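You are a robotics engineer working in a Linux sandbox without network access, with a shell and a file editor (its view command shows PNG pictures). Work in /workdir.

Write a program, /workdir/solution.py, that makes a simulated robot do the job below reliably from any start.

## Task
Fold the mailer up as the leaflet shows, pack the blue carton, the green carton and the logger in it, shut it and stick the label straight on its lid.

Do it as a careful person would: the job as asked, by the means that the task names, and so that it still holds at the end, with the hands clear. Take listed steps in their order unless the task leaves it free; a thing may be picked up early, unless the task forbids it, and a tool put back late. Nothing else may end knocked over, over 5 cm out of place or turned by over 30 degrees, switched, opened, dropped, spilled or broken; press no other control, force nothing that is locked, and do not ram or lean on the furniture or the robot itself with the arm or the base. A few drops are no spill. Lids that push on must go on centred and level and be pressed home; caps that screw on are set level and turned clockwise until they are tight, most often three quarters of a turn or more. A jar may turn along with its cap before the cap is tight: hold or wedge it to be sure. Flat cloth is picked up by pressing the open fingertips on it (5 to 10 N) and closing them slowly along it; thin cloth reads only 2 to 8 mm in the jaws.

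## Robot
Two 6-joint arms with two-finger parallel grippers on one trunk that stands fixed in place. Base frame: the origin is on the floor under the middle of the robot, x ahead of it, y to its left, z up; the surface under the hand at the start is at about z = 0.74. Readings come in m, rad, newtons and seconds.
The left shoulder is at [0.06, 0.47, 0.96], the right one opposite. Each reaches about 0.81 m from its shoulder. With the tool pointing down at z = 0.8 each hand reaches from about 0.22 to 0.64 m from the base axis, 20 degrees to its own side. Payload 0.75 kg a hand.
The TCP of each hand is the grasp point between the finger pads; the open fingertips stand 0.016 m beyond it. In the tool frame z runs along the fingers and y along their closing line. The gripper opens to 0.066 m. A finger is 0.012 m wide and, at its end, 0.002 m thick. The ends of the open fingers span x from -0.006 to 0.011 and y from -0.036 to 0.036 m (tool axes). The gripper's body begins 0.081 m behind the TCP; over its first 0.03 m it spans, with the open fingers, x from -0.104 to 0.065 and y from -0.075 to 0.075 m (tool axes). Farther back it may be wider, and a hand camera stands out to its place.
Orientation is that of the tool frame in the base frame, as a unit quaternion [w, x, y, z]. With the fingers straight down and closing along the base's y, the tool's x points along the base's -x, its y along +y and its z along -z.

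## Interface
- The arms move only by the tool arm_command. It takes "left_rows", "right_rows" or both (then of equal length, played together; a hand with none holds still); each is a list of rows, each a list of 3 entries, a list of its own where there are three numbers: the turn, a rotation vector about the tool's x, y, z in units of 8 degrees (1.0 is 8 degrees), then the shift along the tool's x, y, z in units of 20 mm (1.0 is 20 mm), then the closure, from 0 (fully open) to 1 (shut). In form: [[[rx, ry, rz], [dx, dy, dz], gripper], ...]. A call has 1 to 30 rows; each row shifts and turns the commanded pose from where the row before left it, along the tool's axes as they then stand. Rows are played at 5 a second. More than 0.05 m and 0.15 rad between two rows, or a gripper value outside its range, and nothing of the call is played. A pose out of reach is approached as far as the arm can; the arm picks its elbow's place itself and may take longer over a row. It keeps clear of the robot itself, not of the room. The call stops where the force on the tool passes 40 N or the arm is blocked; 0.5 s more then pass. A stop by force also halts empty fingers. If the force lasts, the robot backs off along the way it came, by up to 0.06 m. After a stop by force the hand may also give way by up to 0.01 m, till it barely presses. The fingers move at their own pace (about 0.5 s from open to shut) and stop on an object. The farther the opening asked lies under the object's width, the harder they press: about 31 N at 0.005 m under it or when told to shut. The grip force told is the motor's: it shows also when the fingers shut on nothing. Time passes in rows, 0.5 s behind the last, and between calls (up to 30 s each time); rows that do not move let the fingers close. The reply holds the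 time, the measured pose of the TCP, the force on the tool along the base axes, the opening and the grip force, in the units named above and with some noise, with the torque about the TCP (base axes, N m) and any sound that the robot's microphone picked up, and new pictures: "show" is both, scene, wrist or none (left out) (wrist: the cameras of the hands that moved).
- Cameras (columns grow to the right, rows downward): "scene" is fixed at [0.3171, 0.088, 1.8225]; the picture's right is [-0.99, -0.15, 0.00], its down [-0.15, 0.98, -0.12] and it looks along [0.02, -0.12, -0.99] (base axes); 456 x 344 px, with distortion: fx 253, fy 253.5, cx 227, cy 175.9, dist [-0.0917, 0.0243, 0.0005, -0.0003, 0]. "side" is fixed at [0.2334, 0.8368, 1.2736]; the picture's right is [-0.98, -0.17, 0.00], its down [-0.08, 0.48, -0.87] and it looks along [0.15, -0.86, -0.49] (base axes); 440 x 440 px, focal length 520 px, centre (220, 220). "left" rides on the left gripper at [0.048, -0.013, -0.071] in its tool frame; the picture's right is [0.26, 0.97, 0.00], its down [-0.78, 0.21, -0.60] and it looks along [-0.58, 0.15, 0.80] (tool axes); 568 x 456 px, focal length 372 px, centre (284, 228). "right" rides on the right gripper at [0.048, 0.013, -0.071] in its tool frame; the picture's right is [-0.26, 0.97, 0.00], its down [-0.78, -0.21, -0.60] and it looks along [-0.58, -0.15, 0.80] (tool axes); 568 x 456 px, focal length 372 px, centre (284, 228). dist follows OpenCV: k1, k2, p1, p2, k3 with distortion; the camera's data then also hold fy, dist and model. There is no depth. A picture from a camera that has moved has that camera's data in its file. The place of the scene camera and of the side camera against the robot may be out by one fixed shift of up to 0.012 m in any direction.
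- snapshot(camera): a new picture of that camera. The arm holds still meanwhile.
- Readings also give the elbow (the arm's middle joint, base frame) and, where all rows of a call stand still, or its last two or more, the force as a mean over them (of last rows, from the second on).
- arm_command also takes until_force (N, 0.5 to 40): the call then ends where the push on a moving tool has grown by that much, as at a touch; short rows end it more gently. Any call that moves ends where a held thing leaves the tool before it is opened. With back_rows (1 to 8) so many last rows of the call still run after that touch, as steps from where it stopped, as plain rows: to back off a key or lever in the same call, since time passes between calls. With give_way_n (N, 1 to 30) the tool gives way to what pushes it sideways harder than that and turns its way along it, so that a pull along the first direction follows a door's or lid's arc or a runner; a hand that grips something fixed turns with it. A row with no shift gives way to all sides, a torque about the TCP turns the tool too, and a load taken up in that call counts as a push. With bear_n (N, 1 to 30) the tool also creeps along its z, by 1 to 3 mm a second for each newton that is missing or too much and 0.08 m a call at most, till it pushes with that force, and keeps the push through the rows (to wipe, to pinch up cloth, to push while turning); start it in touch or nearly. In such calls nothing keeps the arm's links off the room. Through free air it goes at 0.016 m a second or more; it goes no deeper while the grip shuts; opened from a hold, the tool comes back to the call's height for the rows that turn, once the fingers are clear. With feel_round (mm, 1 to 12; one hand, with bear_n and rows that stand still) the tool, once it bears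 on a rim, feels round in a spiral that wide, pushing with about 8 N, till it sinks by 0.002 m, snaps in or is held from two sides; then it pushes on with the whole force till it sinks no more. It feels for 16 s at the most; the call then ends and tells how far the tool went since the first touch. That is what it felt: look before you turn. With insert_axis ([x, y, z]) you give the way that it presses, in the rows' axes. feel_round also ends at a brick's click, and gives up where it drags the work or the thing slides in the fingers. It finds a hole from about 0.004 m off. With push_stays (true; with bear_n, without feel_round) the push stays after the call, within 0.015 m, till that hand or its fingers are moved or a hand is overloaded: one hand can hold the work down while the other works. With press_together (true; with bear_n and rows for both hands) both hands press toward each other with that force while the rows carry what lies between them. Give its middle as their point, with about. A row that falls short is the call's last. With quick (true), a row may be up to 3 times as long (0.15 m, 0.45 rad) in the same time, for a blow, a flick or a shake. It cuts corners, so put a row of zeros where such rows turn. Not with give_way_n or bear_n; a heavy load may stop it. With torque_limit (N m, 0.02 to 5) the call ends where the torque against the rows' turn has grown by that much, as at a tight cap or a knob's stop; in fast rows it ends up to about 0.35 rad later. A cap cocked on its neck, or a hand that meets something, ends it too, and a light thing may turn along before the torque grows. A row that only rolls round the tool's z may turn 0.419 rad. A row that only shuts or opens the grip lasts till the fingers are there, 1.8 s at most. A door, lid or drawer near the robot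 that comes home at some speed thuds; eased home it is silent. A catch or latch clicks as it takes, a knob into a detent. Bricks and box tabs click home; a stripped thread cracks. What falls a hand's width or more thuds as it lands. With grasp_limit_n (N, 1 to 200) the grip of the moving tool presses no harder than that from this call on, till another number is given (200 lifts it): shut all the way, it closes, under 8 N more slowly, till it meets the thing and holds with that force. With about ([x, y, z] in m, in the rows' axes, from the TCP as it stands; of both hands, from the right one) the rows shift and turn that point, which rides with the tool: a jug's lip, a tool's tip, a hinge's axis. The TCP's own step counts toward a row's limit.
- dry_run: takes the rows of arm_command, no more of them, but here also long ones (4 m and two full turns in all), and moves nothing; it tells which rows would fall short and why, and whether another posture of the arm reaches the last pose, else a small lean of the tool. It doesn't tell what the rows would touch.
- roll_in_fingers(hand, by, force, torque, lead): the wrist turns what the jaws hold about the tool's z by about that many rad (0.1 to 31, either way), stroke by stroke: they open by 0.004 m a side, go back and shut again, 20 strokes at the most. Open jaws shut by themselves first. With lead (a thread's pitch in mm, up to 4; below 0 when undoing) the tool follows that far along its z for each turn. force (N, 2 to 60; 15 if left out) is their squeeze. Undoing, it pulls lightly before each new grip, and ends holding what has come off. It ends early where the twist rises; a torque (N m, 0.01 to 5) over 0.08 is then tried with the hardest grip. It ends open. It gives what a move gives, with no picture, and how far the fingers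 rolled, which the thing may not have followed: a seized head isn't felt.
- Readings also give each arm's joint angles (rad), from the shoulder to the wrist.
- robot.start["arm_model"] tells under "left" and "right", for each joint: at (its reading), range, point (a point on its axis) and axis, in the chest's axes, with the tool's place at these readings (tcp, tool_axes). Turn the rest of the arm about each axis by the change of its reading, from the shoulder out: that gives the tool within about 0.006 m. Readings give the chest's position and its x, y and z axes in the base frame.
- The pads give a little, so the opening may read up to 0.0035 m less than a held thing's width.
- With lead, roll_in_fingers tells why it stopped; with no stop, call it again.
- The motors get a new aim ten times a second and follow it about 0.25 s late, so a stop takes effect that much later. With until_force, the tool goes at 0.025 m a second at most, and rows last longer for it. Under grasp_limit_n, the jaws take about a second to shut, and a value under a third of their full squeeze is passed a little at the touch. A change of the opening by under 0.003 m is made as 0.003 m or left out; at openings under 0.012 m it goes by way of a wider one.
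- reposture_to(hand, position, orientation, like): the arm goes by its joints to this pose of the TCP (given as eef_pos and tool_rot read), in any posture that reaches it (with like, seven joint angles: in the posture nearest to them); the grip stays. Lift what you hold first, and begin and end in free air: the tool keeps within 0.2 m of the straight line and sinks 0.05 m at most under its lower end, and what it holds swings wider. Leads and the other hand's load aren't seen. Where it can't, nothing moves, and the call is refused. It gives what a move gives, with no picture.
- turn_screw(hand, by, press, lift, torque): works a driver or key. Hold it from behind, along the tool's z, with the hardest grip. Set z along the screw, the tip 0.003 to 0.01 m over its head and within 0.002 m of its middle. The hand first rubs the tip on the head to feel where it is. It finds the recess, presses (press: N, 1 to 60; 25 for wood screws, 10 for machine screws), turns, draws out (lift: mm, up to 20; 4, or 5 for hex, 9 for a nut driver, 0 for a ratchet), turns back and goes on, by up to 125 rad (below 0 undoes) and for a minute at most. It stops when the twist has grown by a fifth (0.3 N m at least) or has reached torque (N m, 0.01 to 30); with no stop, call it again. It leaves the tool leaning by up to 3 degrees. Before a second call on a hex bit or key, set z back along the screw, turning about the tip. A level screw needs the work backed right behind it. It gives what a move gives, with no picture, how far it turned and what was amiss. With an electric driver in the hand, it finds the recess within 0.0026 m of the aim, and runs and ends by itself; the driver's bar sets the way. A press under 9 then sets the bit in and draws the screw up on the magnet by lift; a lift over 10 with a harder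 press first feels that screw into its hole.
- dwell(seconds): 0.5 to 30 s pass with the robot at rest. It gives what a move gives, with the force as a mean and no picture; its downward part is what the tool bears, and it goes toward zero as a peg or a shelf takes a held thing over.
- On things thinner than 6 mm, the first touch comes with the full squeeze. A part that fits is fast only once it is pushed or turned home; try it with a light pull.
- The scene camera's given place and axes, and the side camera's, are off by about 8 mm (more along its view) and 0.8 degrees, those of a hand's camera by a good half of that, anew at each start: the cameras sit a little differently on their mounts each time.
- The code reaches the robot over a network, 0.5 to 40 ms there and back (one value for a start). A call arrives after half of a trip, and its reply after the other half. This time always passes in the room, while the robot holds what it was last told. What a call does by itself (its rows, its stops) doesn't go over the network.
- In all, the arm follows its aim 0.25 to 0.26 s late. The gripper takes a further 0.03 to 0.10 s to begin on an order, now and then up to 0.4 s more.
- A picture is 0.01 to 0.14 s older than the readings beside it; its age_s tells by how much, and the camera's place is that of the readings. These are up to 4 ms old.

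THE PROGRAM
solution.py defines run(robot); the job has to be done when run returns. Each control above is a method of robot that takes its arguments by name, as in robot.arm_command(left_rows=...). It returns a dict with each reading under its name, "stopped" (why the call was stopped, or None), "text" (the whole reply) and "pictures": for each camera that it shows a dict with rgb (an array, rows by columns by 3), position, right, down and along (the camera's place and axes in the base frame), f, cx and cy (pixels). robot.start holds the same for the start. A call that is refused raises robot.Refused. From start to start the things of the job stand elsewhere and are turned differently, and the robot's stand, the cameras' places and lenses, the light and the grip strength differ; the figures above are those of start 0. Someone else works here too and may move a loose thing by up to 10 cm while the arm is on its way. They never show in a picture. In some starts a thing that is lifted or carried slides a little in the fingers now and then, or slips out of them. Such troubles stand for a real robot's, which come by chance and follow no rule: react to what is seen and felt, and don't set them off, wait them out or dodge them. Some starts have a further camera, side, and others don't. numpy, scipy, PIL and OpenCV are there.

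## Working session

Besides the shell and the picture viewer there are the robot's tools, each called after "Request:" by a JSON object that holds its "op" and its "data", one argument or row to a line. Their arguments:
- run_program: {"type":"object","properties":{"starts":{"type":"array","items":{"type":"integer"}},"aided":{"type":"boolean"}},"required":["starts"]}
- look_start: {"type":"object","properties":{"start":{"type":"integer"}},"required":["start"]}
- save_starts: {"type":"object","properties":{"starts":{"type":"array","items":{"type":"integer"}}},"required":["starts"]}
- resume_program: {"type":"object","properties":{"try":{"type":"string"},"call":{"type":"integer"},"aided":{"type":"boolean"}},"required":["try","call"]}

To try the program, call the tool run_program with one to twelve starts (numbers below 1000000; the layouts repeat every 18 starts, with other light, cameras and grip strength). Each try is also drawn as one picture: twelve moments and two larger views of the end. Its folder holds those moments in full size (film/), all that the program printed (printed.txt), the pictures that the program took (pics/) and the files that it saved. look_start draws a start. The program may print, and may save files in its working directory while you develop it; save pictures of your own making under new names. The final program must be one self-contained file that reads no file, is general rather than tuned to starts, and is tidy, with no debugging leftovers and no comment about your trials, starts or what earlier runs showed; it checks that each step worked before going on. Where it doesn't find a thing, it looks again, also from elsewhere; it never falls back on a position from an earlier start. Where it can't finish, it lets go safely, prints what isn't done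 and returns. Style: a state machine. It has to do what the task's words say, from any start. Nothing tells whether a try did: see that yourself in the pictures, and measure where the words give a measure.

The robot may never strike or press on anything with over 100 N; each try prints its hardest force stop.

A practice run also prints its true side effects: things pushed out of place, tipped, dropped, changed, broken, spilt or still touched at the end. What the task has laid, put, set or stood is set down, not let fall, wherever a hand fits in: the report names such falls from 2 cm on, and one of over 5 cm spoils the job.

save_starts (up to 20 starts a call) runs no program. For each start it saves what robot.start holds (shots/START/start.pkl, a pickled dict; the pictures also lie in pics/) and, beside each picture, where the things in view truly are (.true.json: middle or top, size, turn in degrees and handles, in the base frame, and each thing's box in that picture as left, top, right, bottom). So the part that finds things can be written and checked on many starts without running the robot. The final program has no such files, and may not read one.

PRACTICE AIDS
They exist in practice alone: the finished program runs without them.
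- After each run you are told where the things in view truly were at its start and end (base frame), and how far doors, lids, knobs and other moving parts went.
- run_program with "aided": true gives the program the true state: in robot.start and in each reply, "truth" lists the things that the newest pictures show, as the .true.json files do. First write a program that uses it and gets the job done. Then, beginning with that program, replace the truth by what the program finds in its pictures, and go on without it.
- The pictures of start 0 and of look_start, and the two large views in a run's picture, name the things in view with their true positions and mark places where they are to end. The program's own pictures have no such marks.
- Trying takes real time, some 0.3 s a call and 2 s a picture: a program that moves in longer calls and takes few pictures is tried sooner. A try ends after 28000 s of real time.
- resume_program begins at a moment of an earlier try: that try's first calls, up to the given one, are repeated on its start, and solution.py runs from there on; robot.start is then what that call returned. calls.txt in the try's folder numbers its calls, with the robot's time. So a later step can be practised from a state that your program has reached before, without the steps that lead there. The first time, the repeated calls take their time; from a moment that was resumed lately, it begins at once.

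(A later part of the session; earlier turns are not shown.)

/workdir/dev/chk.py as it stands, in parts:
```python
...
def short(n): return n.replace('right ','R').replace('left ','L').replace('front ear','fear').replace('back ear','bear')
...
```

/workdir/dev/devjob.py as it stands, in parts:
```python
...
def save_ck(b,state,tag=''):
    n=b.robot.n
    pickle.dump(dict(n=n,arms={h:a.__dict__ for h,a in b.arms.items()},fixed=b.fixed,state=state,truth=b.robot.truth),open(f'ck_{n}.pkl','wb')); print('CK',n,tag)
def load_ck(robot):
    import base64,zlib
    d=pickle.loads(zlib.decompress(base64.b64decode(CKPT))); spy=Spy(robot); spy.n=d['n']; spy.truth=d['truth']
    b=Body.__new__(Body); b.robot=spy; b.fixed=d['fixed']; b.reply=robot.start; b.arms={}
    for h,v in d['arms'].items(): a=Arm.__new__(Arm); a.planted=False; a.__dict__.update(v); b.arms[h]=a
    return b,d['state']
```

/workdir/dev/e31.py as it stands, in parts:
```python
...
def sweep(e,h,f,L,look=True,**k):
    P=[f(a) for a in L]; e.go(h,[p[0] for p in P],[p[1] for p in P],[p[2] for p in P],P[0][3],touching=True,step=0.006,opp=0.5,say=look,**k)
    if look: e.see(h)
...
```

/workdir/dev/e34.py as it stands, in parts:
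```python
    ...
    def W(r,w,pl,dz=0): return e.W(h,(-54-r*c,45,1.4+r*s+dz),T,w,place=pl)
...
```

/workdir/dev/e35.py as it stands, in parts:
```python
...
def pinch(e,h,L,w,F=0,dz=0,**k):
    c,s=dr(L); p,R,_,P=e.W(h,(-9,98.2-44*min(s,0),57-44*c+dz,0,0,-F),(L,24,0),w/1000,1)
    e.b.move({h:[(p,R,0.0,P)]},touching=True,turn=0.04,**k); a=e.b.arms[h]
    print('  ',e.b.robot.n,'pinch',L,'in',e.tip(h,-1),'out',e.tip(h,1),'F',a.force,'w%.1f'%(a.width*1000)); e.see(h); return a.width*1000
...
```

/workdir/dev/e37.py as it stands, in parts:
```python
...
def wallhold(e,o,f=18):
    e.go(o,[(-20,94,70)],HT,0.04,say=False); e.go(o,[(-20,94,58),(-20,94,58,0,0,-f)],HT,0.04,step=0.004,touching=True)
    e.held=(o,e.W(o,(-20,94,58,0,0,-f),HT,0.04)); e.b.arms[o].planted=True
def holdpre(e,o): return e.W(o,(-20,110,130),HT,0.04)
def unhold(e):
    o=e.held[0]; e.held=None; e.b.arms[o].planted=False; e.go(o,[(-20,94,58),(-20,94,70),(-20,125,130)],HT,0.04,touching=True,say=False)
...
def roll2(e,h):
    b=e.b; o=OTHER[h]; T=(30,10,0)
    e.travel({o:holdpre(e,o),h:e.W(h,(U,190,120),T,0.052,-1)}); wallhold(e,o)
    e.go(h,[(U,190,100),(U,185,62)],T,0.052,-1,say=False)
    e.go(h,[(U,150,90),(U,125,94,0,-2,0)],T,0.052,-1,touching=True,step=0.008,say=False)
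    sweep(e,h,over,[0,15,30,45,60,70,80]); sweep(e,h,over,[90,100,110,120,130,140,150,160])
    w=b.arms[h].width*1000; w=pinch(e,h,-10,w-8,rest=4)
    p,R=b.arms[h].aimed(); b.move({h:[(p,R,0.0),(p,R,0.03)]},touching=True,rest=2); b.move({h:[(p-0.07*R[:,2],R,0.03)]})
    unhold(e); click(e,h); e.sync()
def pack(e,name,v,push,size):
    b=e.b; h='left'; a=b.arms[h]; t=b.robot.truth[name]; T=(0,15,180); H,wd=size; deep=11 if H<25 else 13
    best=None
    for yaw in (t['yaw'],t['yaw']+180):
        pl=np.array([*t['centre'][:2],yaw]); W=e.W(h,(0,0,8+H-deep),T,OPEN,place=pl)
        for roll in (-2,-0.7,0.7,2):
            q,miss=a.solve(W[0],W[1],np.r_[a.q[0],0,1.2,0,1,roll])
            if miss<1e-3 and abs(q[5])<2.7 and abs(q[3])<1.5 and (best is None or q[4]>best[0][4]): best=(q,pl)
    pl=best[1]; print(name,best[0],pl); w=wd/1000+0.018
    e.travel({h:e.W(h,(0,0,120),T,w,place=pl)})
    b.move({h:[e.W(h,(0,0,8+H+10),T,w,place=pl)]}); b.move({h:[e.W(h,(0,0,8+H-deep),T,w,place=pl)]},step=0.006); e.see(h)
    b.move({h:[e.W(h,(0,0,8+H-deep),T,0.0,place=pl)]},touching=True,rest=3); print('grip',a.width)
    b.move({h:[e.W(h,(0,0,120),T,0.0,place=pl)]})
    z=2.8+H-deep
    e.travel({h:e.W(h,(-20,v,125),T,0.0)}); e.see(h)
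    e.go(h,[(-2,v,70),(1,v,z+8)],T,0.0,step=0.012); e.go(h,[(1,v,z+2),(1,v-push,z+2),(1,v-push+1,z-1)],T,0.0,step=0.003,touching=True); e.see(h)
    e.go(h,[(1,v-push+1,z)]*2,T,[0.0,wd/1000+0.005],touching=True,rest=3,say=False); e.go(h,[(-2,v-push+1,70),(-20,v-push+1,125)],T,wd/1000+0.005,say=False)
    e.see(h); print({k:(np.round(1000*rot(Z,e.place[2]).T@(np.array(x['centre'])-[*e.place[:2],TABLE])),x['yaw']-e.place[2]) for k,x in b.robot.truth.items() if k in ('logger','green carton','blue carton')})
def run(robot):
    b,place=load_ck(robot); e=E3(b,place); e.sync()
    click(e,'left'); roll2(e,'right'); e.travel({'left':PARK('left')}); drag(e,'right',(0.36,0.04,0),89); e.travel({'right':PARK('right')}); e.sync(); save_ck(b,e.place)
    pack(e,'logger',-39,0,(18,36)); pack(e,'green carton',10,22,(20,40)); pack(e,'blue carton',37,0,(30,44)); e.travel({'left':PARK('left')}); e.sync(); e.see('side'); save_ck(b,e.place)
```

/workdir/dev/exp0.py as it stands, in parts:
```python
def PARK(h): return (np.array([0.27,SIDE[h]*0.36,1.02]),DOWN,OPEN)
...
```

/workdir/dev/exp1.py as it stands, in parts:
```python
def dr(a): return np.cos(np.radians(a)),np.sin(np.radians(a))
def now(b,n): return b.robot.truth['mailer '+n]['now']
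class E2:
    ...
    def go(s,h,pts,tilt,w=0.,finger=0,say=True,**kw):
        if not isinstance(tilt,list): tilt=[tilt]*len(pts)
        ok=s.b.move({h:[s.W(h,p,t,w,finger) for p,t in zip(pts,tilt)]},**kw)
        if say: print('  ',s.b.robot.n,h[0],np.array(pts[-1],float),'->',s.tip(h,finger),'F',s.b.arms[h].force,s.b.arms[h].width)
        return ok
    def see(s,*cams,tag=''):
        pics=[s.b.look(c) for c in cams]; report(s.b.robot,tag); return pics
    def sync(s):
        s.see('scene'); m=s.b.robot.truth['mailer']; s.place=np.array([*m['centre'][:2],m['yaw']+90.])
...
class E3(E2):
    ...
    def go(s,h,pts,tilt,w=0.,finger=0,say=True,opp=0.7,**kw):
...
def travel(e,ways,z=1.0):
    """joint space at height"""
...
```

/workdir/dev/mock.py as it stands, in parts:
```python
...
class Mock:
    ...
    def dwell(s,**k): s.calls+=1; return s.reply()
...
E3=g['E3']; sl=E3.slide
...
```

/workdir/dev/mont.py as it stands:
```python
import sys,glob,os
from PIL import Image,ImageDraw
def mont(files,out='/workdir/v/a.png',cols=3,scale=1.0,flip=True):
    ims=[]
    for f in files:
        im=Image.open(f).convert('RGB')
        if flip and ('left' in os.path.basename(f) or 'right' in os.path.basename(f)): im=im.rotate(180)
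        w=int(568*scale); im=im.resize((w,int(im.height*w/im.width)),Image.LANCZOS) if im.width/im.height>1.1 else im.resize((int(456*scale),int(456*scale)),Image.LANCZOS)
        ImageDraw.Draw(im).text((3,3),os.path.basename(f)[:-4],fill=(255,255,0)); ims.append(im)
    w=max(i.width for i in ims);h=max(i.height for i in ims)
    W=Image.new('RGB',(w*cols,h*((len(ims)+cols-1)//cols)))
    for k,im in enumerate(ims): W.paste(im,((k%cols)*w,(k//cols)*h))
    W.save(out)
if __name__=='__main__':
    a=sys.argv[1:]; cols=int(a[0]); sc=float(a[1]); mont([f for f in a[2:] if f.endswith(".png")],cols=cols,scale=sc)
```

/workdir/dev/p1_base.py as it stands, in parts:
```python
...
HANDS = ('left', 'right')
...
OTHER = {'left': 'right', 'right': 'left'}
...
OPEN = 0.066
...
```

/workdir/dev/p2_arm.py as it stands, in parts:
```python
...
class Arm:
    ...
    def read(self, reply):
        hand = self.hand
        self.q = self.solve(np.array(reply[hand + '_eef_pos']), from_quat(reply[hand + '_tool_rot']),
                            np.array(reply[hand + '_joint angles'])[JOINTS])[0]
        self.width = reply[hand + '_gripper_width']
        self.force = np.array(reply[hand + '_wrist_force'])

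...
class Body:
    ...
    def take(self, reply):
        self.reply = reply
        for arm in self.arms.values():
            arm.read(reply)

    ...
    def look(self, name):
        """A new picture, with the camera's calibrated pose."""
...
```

```bash
cd /workdir; cut -c1-170 runs/059_start17/printed.txt | head -18 | sed 's/Lbear.*Ltop=8.//'; python3 dev/mont.py 3 0.8 $(ls runs/059_start17/pics/*left.png | tail -2) $(ls runs/059_start17/pics/*side.png | tail -1)
```

```text
[358]  front=88 Lbear=90 Lfear=90 Linner=103 Louter=90 Ltop=76 Rinner=3 Rwing=-1 tuck=14 | [0.411, 0.032, 0.741] 1.0 tilt 0
   > 361 heard: click, click
   361 l [-12.  91.  58.   0.   0. -20.] -> [-10.8  93.2  56.4] F [ 5.9 -4.  27.7] w0.0
   365 l [-20.  94.  58.   0.   0. -18.] -> [-19.6  94.3  57.3] F [ 0.   1.5 24.1] w39.8
   368 r [-16.   53.8  66.5   0.   -1.5  -3. ] -> [-19.   53.6  63.1] F [-5.1 -8.4  3.1] w49.3 | H [-19.7  94.8  57.1] [-1.6  1.7 24.1]
[369]  back=87 front=87  lid=-1 Rbear=90 Rfear=90 Rinner=14 Rwing=-1 Router=90 Rtop=72 tuck=14 | [0.411, 0.032, 0.742] 1.0 ti
   370 r [-9.  72.2 16.4  0.   0.  -3. ] -> [-13.5  67.5  16.6] F [-4.5 -7.   4.3] w31.6 | H [-19.7  95.2  56.7] [-4.3  2.1 25.7]
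[371]   Rbear=90 Rfear=90 Rinner=60 Router=90 Rtop=98 | [0.412, 0.033, 0.742] 2.0 tilt 0
   372 pinch -10 in [-7.3 82.9 20.6] out [-7.4 94.8 22.3] F [3.6 7.1 3. ] w10.0
[373]   Rbear=90 Rfear=90 Rinner=113 Router=90 Rtop=67 | [0.416, 0.035, 0.742] 3.0 tilt 0
   379 r [-12.  91.  58.   0.   0. -20.] -> [-12.5  94.1  55.7] F [ 2.4  1.3 26.4] w0.0
[381]  front=88  Rbear=84 Rfear=84 Rinner=60 Rwing=-1 Router=48 Rtop=52 | [0.415, 0.033, 0.741] 3.0 tilt 0
pinch 0.0018 [2.6 3.5 5.5]
[386]  back=88 front=88 Lfear=90 Linner=97 lid=-1 Rbear=84 Rfear=85 Rinner=60 Rwing=-1 Router=48 Rtop=52 tuck=14 | [0.418, 0.033, 0.741] 3.0 tilt 0
[ 7.6 13.9 -5.1]
[388]  back=88 front=88 Lfear=90 Linner=97 lid=-1 Rbear=84 Rfear=85 Rinner=60 Rwing=-1 Router=48 Rtop=52 | [0.361, 0.041, 0.743] 1.0 tilt 0
[391]  back=88 front=88 Lfear=90 Linner=97 Ltop=82 lid=-1 Rbear=84 Rfear=85 Rinner=60 Rwing=-1 Router=48 Rtop=52 tuck=14 | [0.361, 0.041, 0.741] 0.0 tilt 0
[393]   Rwing=-1 Rtop=52 tuck=14 | [0.361, 0.041, 0.741] 0.0 tilt 0
```

View /workdir/v/a.png

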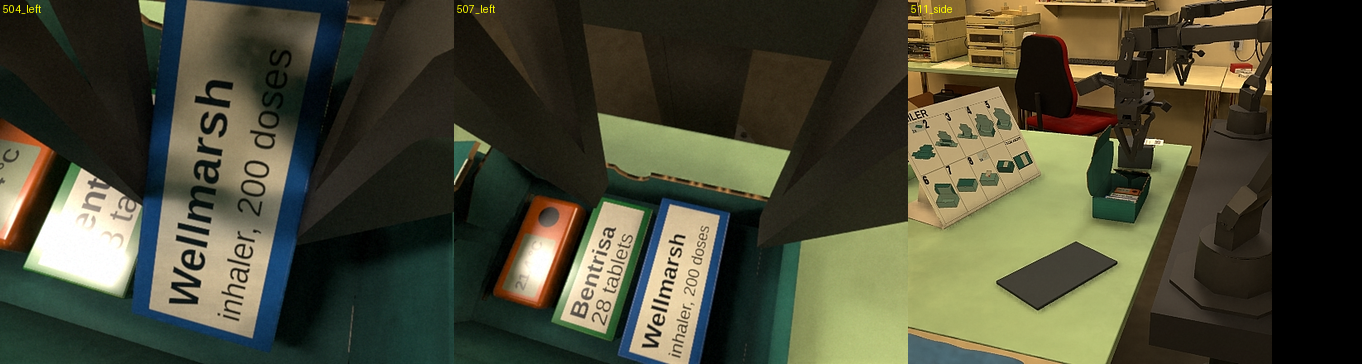

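```bash
cd /workdir
python3 - <<'EOF'
s=open('/workdir/dev/e37.py').read()
s=s.replace("w=pinch(e,h,-10,w-8,rest=4)\n","w=pinch(e,h,-10,w-8,rest=4)\n    for L,F in ((-10,12),(-14,16),(-19,18)): w=pinch(e,h,L,9,F,rest=1)\n")
s=s.replace("e.go(h,[(-2,v,70),(1,v,z+8)],T,0.0,step=0.012); e.go(h,[(1,v,z+2),(1,v-push,z+2),(1,v-push+1,z-1)]","e.go(h,[(3,v,95),(4,v,z+8)],T,0.0,step=0.012); e.go(h,[(4,v,z+2),(4,v-push,z+2),(4,v-push+1,z-1)]").replace("[(1,v-push+1,z)]*2","[(4,v-push+1,z)]*2")
s=s.replace("e.travel({'left':PARK('left')}); e.sync(); e.see('side'); save_ck(b,e.place)","e.travel({'left':PARK('left')}); e.sync(); save_ck(b,e.place)\n    wings(e,'left'); wings(e,'right'); save_ck(b,e.place); lid(e,'left')")
s=s.replace("e.see(h); print({k","print({k").replace("; e.see(h)\n    e.go(h,[(3","\n    e.go(h,[(3")
open('/workdir/dev/e37.py','w').write(s)
EOF
cat > dev/e36.py <<'EOF'
def wing(phi):
    c,s=dr(phi); d=np.interp(phi,(0,90,130,160),(36,36,40,43)); gap=np.interp(phi,(0,60,90,120,160),(16,13,10,5,1.4))
    u,v=54-d*s+gap*c,84.4+d*c+gap*s*np.interp(phi,(120,160),(1,0))
    w=np.interp(phi,(90,135),(OPEN,0.034)) if phi<135 else (55.4-u-1)/1000
    return (u,v,114),(12,0,90),w,-1
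def lidpt(th,s,d=0,ph=0,off=0):
    c,n=dr(th); p=np.array([54-s*n,56.3+s*c]); c,n=dr(th+ph)
    return p+d*np.array([-n,c])+off*np.array([c,n])
def wings(e,h):
    b=e.b; o=OTHER[h]; p,T,w,f=wing(-12)
    e.travel({o:holdpre(e,o),h:e.W(h,(p[0],p[1]+10,190),T,w,f)}); wallhold(e,o)
    e.go(h,[p],T,w,f,say=False)
    for L in (range(0,61,15),range(70,121,10),range(130,161,10)): sweep(e,h,wing,list(L),step=0.008); e.see('side')
    b.take(b.robot.dwell(seconds=6))
    sweep(e,h,wing,[145,130,110,90,70],False,step=0.01); p,T,w,f=wing(70); e.go(h,[(p[0],p[1]+15,190)],T,w,f,say=False); unhold(e); e.see('side',h); e.sync()
V=45
def lidpush(th):
    p=lidpt(th,92,off=np.interp(th,(0,24),(10,3.5))); return (p[0],V,p[1]),(15,0,90),0.0,0
def tuckpush(th,ph,back=0):
    sg=np.interp(ph,(70,130),(0,22)); c,s=dr(sg); a=22
    p=lidpt(th,105.4,48.7,ph,1.4)-a*np.array([-s,c])-(2.5+0.45*a+back)*np.array([c,s])
    return (p[0],V,p[1]),(15,0,90,sg),0.0,0
def corner(th,ph,w=None,sg=None,lift=0):
    F=lidpt(th,77.4,off=1.4+lift); N=lidpt(th,105.4,30,ph,1.4); d=F-N
    return (F[0],V,F[1]),(15,0,90,np.degrees(np.arctan2(d[1],d[0])) if sg is None else sg),(np.linalg.norm(d)-2 if w is None else w)/1000,1
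def lid(e,h):
    b=e.b; o=OTHER[h]; p,T,w,f=lidpush(-6)
    e.travel({o:holdpre(e,o),h:e.W(h,(p[0]+10,V,230),T)}); wallhold(e,o)
    e.go(h,[p],T,say=False)
    for L in ([0,10,20,30],[40,50],[60,70,78]): sweep(e,h,lidpush,L,step=0.012); e.see('side')
    b.take(b.robot.dwell(seconds=6)); sweep(e,h,lidpush,[65,50,35,25],False,step=0.015)
    e.go(h,[(10,V,215),(-95,V,205)],T,say=False); e.see('side','scene'); save_ck(b,e.place); th=now(b,'lid')
    e.go(h,[tuckpush(th,14,12)[0]],T,say=False)
    for L in ([14,22,30],[40,50,60],[70,80,90,100],[110,120,130]): sweep(e,h,lambda a:tuckpush(th,a),L,step=0.006); e.see('side')
    b.take(b.robot.dwell(seconds=6)); sweep(e,h,lambda a:tuckpush(th,a),[115,100,85,70,55],False,step=0.012)
    e.go(h,[(-100,V,190)],T,say=False); e.see('side','scene'); save_ck(b,e.place); th,ph=now(b,'lid'),now(b,'tuck flap')
    sweep(e,h,lambda a:corner(*a),[(th,ph,66,0,70),(th,ph,66,0,10)]); e.see('side')
    for L in ([(th,ph,66,0),(52,ph,66,0)],[(52,ph)],[(52,90),(53,102),(55,114)],[(59,114),(63,112)],[(68,109),(72,106)],[(73,100,55,15)],[(80,90,55,13),(86,90,55,10),(91,90,55,10)]):
        sweep(e,h,lambda a:corner(*a),L,step=0.005); e.see('side')
    b.take(b.robot.dwell(seconds=6)); sweep(e,h,lambda a:corner(*a),[(91,90,55,10,80)]); unhold(e); e.travel({k:PARK(k) for k in HANDS}); e.see('side'); e.sync(); save_ck(b,e.place)
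EOF
./mkx.sh exp2.py e31.py e34.py e35.py e36.py e37.py && ./ck.sh runs/058_start17 357 && python3 dev/mock.py "{'lid':43,'tuck flap':76}"
```

```text
Traceback (most recent call last):
  File "/workdir/dev/mock.py", line 41, in <module>
    with contextlib.redirect_stdout(io.StringIO()): g['run'](m)
                                                    ~~~~~~~~^^^
  File "/workdir/solution.py", line 1006, in run
    wings(e,'left'); wings(e,'right'); save_ck(b,e.place); lid(e,'left')
    ~~~~~^^^^^^^^^^
  File "/workdir/solution.py", line 935, in wings
    for L in (range(0,61,15),range(70,121,10),range(130,161,10)): sweep(e,h,wing,list(L),step=0.008); e.see('side')
                                                                  ~~~~~^^^^^^^^^^^^^^^^^^^^^^^^^^^^^
  File "/workdir/solution.py", line 820, in sweep
    P=[f(a) for a in L]; e.go(h,[p[0] for p in P],[p[1] for p in P],[p[2] for p in P],P[0][3],touching=True,step=0.006,opp=0.5,say=look,**k)
                         ~~~~^^^^^^^^^^^^^^^^^^^^^^^^^^^^^^^^^^^^^^^^^^^^^^^^^^^^^^^^^^^^^^^^^^^^^^^^^^^^^^^^^^^^^^^^^^^^^^^^^^^^^^^^^^^^^^^
TypeError: <run_path>.E3.go() got multiple values for keyword argument 'step'
```

Request:
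{"op": "resume_program", "data": {
  "try": "058_start17",
  "call": 357,
  "aided": true
}}

```text
start 17: the program crashed; ended at 746 s after 90 calls; force stops 0; side effects: wj mailer right side is still touched; wj mailer right roll is still touched; picture: runs/060_start17/film.png
truly, at the start (base frame, m): mailer middle [0.34, 0.048, 0.741], turned -90.0 degrees; blue carton middle [0.439, 0.474, 0.763], turned -26.0 degrees; mailer inside top [0.344, 0.048, 0.743], turned -90.0 degrees; green carton middle [0.406, 0.407, 0.758], turned -26.0 degrees; logger middle [0.374, 0.342, 0.757], turned -26.0 degrees; label middle [0.359, -0.316, 0.815], turned -83.0 degrees; mailer front wall middle [0.258, 0.048, 0.741], turned to -0.0 degrees (shut 90.0, open 0.0); mailer right front ear middle [0.26, -0.068, 0.741], turned to -0.0 degrees (shut 90.0, open 0.0); mailer right outer wall middle [0.34, -0.075, 0.741], turned to -0.0 degrees (shut 90.0, open 0.0); mailer right wall top middle [0.34, -0.106, 0.741], turned to 0.0 degrees (shut 90.0, open 0.0); mailer back wall middle [0.421, 0.049, 0.741], turned to -0.0 degrees (shut 90.0, open 0.0); mailer right inner wall middle [0.34, -0.136, 0.741], turned to 0.0 degrees (shut 90.0, open 0.0); mailer right back ear middle [0.42, -0.067, 0.741], turned to 0.0 degrees (shut 90.0, open 0.0); mailer left front ear middle [0.259, 0.164, 0.741], turned to -0.0 degrees (shut 90.0, open 0.0); mailer left outer wall middle [0.339, 0.172, 0.741], turned to -0.0 degrees (shut 90.0, open 0.0); mailer left wall top middle [0.339, 0.203, 0.741], turned to 0.0 degrees (shut 90.0, open 0.0)
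truly, at the end (base frame, m): mailer middle [0.361, 0.041, 0.741], turned -90.0 degrees; blue carton middle [0.357, 0.08, 0.758], turned -180.0 degrees; mailer inside top [0.365, 0.041, 0.743], turned -90.0 degrees; green carton middle [0.363, 0.03, 0.753], turned -180.0 degrees; logger middle [0.362, -0.019, 0.752], turned 179.0 degrees; label middle [0.359, -0.316, 0.815], turned -83.0 degrees; mailer right wall top middle [0.361, -0.052, 0.797], turned to 82.9 degrees (shut 90.0, open 0.0); mailer right front ear middle [0.33, -0.052, 0.768], turned to 89.5 degrees (shut 90.0, open 0.0); mailer right outer wall middle [0.361, -0.055, 0.769], turned to 89.5 degrees (shut 90.0, open 0.0); mailer right inner wall middle [0.361, -0.048, 0.77], turned to 96.3 degrees (shut 90.0, open 0.0); mailer left lid wing middle [0.416, 0.146, 0.85], turned to 0.3 degrees (shut 90.0, open 0.0); mailer right back ear middle [0.392, -0.051, 0.768], turned to 89.5 degrees (shut 90.0, open 0.0); mailer right lid wing middle [0.417, -0.063, 0.85], turned to -0.7 degrees (shut 90.0, open 0.0); mailer front wall middle [0.306, 0.041, 0.769], turned to 89.3 degrees (shut 90.0, open 0.0); mailer lid middle [0.417, 0.041, 0.849], turned to -0.9 degrees (shut 90.0, open 0.0); mailer back wall middle [0.415, 0.041, 0.769], turned to 89.3 degrees (shut 90.0, open 0.0)
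truly, parts that move: mailer front wall turns from 90 (shut) to 0 (open) degrees: -0 at the start, -0 to 89.3 on the way, 89.3 at the end; mailer right front ear turns from 90 (shut) to 0 (open) degrees: -0 at the start, -0 to 90 on the way, 89.5 at the end; mailer right outer wall turns from 90 (shut) to 0 (open) degrees: -0 at the start, -0 to 90.5 on the way, 89.5 at the end; mailer right wall top turns from 90 (shut) to 0 (open) degrees: 0 at the start, 0 to 98.4 on the way, 82.9 at the end; mailer back wall turns from 90 (shut) to 0 (open) degrees: -0 at the start, -0 to 89.3 on the way, 89.3 at the end; mailer right inner wall turns from 90 (shut) to 0 (open) degrees: 0 at the start, 0 to 112.6 on the way, 96.3 at the end; mailer right back ear turns from 90 (shut) to 0 (open) degrees: 0 at the start, 0 to 90 on the way, 89.5 at the end; mailer left front ear turns from 90 (shut) to 0 (open) degrees: -0 at the start, -0 to 89.8 on the way, 89.5 at the end
41, 0.741] 0.0 tilt 0
grip 0.0379
   422 l [ 4.  10.  19.8] -> [ 3.8 10.4 18.3] F [ 0.2 -2.4  3. ] w37.9
   423 l [  4.  -11.   10.8] -> [  7.6 -10.6  14. ] F [0.  0.8 8. ] w37.9
[424]  back=89 front=89 Linner=97 Louter=90 Ltop=82 lid=-1 Rbear=90 Rfear=90 Rinner=96 Rwing=-1 Router=90 Rtop=83 tuck=14 | [0.361, 0.041, 0.741] 0.0 tilt 0
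{'blue carton': (array([ 78., 433.,  23.]), np.float64(-26.0)), 'green carton': (array([  2., -11.,  13.]), np.float64(-180.0)), 'logger': (array([  1., -60.,  12.]), np.float64(179.0))}
blue carton [ 0.   0.6  1.8 -0.1  1.1 -0.3] [  0.4   0.5 154. ]
[431]  back=89 front=89 Linner=97 Louter=90 Ltop=82 lid=-1 Rbear=90 Rfear=90 Rinner=96 Rwing=-1 Router=90 Rtop=83 tuck=14 | [0.361, 0.041, 0.741] 0.0 tilt 0
grip 0.0421
   436 l [ 4.  37.  27.8] -> [ 4.2 38.1 27.4] F [ 0.9 -1.9  2.7] w42.1
   437 l [ 4.  38.  18.8] -> [ 3.9 38.4 18.9] F [ 0.3 -2.3  6.8] w42.1
[438]  back=89 front=89 Linner=97 Louter=90 Ltop=82 lid=-1 Rfear=90 Rinner=96 Rwing=-1 Rtop=83 tuck=14 | [0.361, 0.041, 0.741] 0.0 tilt 0
{'blue carton': (array([-4., 39., 18.]), np.float64(-180.0)), 'green carton': (array([  2., -11.,  13.]), np.float64(-180.0)), 'logger': (array([  1., -60.,  12.]), np.float64(179.0))}
[443]  back=89 front=89 Linner=97 Louter=90 Ltop=82 lid=-1 Rfear=90 Rinner=96 Rwing=-1 Rtop=83 tuck=14 | [0.361, 0.041, 0.741] 0.0 tilt 0
CK 443 
   446 r [-20.  94.  58.   0.   0. -18.] -> [-19.7  93.8  57.4] F [ 0.5  0.8 23.3] w39.9
Traceback (most recent call last):
  File "solution.py", line 1006, in run
    wings(e,'left'); wings(e,'right'); save_ck(b,e.place); lid(e,'left')
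    ~~~~~^^^^^^^^^^
  File "solution.py", line 935, in wings
    for L in (range(0,61,15),range(70,121,10),range(130,161,10)): sweep(e,h,wing,list(L),step=0.008); e.see('side')
                                                                  ~~~~~^^^^^^^^^^^^^^^^^^^^^^^^^^^^^
  File "solution.py", line 820, in sweep
    P=[f(a) for a in L]; e.go(h,[p[0] for p in P],[p[1] for p in P],[p[2] for p in P],P[0][3],touching=True,step=0.006,opp=0.5,say=look,**k)
                         ~~~~^^^^^^^^^^^^^^^^^^^^^^^^^^^^^^^^^^^^^^^^^^^^^^^^^^^^^^^^^^^^^^^^^^^^^^^^^^^^^^^^^^^^^^^^^^^^^^^^^^^^^^^^^^^^^^^
TypeError: <run_path>.E3.go() got multiple values for keyword argument 'step'
```

```bash
cd /workdir; grep -A1 -E "pinch|heard" runs/060_start17/printed.txt | cut -c1-150 | sed 's/Lbear.*Ltop=8.//' | head -14; cat >> dev/e36.py <<'EOF'
def sweep(e,h,f,L,look=True,step=0.006,**k):
    P=[f(a) for a in L]; e.go(h,[p[0] for p in P],[p[1] for p in P],[p[2] for p in P],P[0][3],touching=True,step=step,opp=0.7,say=look,**k)
    if look: e.b.look(h)
def report(spy,tag=''):
    m=spy.truth.get('mailer')
    print(f'[{spy.n}]',' '.join(f"{short(k)}={v['now']:.0f}" for k,v in sorted(spy.truth.items()) if 'now' in v and k in spy.fresh and ('lid' in k or 'tuck' in k)),'|',m['centre'],m['yaw']+90,m['tilt']); spy.fresh=set()
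EOF
cat > dev/e38.py <<'EOF'
def run(robot):
    b,place=load_ck(robot); e=E3(b,place); e.sync()
    wings(e,'left'); wings(e,'right'); save_ck(b,e.place); lid(e,'left')
EOF
./mkx.sh exp2.py e31.py e34.py e35.py e36.py e37.py e38.py && ./ck.sh runs/060_start17 443 && python3 dev/mock.py "{'lid':43,'tuck flap':76}"
```

```text
   > 361 heard: click, click
   361 l [-12.  91.  58.   0.   0. -20.] -> [-10.6  93.6  56.3] F [ 6.4 -4.5 26.2] w0.0
--
   372 pinch -10 in [-7.6 81.9 20.3] out [-7.7 93.8 22. ] F [4.4 7.3 2.6] w10.0
[373]  Lfear=90 Linner=97 Louter=90 Ltop=82 Rbear=90 Rfear=90 Rinner=113 Router=90 Rtop=67 | [0.415, 0.036, 0.742] 3.0 tilt 0
   374 pinch -10 in [-8.4 81.9 19.5] out [-8.4 93.5 21. ] F [ 6.8 12.  21.2] w9.7
[375]  Lfear=90 Linner=97 Louter=90 Ltop=82 Rbear=90 Rfear=90 Rinner=112 Router=90 Rtop=68 | [0.415, 0.036, 0.741] 3.0 tilt 0
   376 pinch -14 in [-10.1  82.3  18.5] out [-10.3  95.8  21.1] F [-0.4 -3.  21.8] w11.8
[377]  Lfear=90 Linner=97 Louter=90 Ltop=82 Rbear=90 Rfear=90 Rinner=105 Router=90 Rtop=75 | [0.414, 0.035, 0.741] 2.0 tilt 0
   378 pinch -19 in [-14.4  83.   21. ] out [-15.1  97.7  24.7] F [-10.9 -16.6  29.4] w13.2
[379]  Lfear=90 Linner=97 Louter=90 Ltop=82 Rbear=90 Rfear=90 Rinner=102 Router=90 Rtop=78 | [0.412, 0.034, 0.743] 1.0 tilt 1
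   > 385 heard: click, click
   385 r [-12.  91.  58.   0.   0. -20.] -> [-12.5  92.7  57.1] F [ 5.8  7.6 27.8] w0.0
--
mock ok 109 calls 357 rows
```

```bash
cd /workdir; ls dev; wc -l dev/*.py solution.py
```

```text
base.py
cal.py
cam.py
chk.py
crop.py
devjob.py
e1.py
e10.py
e11.py
e12.py
e13.py
e14.py
e15.py
e16.py
e17.py
e18.py
e19.py
e2.py
e20.py
e21.py
e22.py
e23.py
e24.py
e25.py
e26.py
e27.py
e28.py
e29.py
e3.py
e30.py
e31.py
e32.py
e33.py
e34.py
e35.py
e36.py
e37.py
e38.py
e4.py
e5.py
e6.py
e7.py
e8.py
e9.py
exp0.py
exp1.py
exp2.py
fit.py
mock.py
model.py
mont.py
mot.py
p1_base.py
p2_arm.py
p3_see.py
t1.py
t10.py
t11.py
t12.py
t13.py
t14.py
t15.py
t16.py
t17.py
t18.py
t19.py
t2.py
t20.py
t21.py
t22.py
t23.py
t24.py
t3.py
t4.py
t5.py
t6.py
t7.py
t8.py
t9.py
util.py
    36 dev/base.py
    25 dev/cal.py
    13 dev/cam.py
    54 dev/chk.py
    10 dev/crop.py
    31 dev/devjob.py
    18 dev/e1.py
    11 dev/e10.py
    13 dev/e11.py
    16 dev/e12.py
    23 dev/e13.py
    27 dev/e14.py
    15 dev/e15.py
    16 dev/e16.py
    22 dev/e17.py
    15 dev/e18.py
    19 dev/e19.py
    17 dev/e2.py
    22 dev/e20.py
    22 dev/e21.py
    21 dev/e22.py
    22 dev/e23.py
    28 dev/e24.py
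    32 dev/e25.py
    12 dev/e26.py
    23 dev/e27.py
    18 dev/e28.py
    34 dev/e29.py
    20 dev/e3.py
     9 dev/e30.py
    53 dev/e31.py
    19 dev/e32.py
    24 dev/e33.py
    26 dev/e34.py
    40 dev/e35.py
    46 dev/e36.py
    44 dev/e37.py
     3 dev/e38.py
    19 dev/e4.py
    34 dev/e5.py
    13 dev/e6.py
    15 dev/e7.py
    26 dev/e8.py
    19 dev/e9.py
    47 dev/exp0.py
   109 dev/exp1.py
    47 dev/exp2.py
    73 dev/fit.py
    42 dev/mock.py
    38 dev/model.py
    15 dev/mont.py
    51 dev/mot.py
   124 dev/p1_base.py
   189 dev/p2_arm.py
   256 dev/p3_see.py
    16 dev/t1.py
    23 dev/t10.py
     6 dev/t11.py
    28 dev/t12.py
     4 dev/t13.py
    19 dev/t14.py
    15 dev/t15.py
     9 dev/t16.py
    10 dev/t17.py
    12 dev/t18.py
     8 dev/t19.py
    13 dev/t2.py
    24 dev/t20.py
    14 dev/t21.py
    18 dev/t22.py
    10 dev/t23.py
    14 dev/t24.py
    11 dev/t3.py
    20 dev/t4.py
    19 dev/t5.py
    29 dev/t6.py
    16 dev/t7.py
    41 dev/t8.py
    26 dev/t9.py
    12 dev/util.py
  1017 solution.py
  3450 total
```

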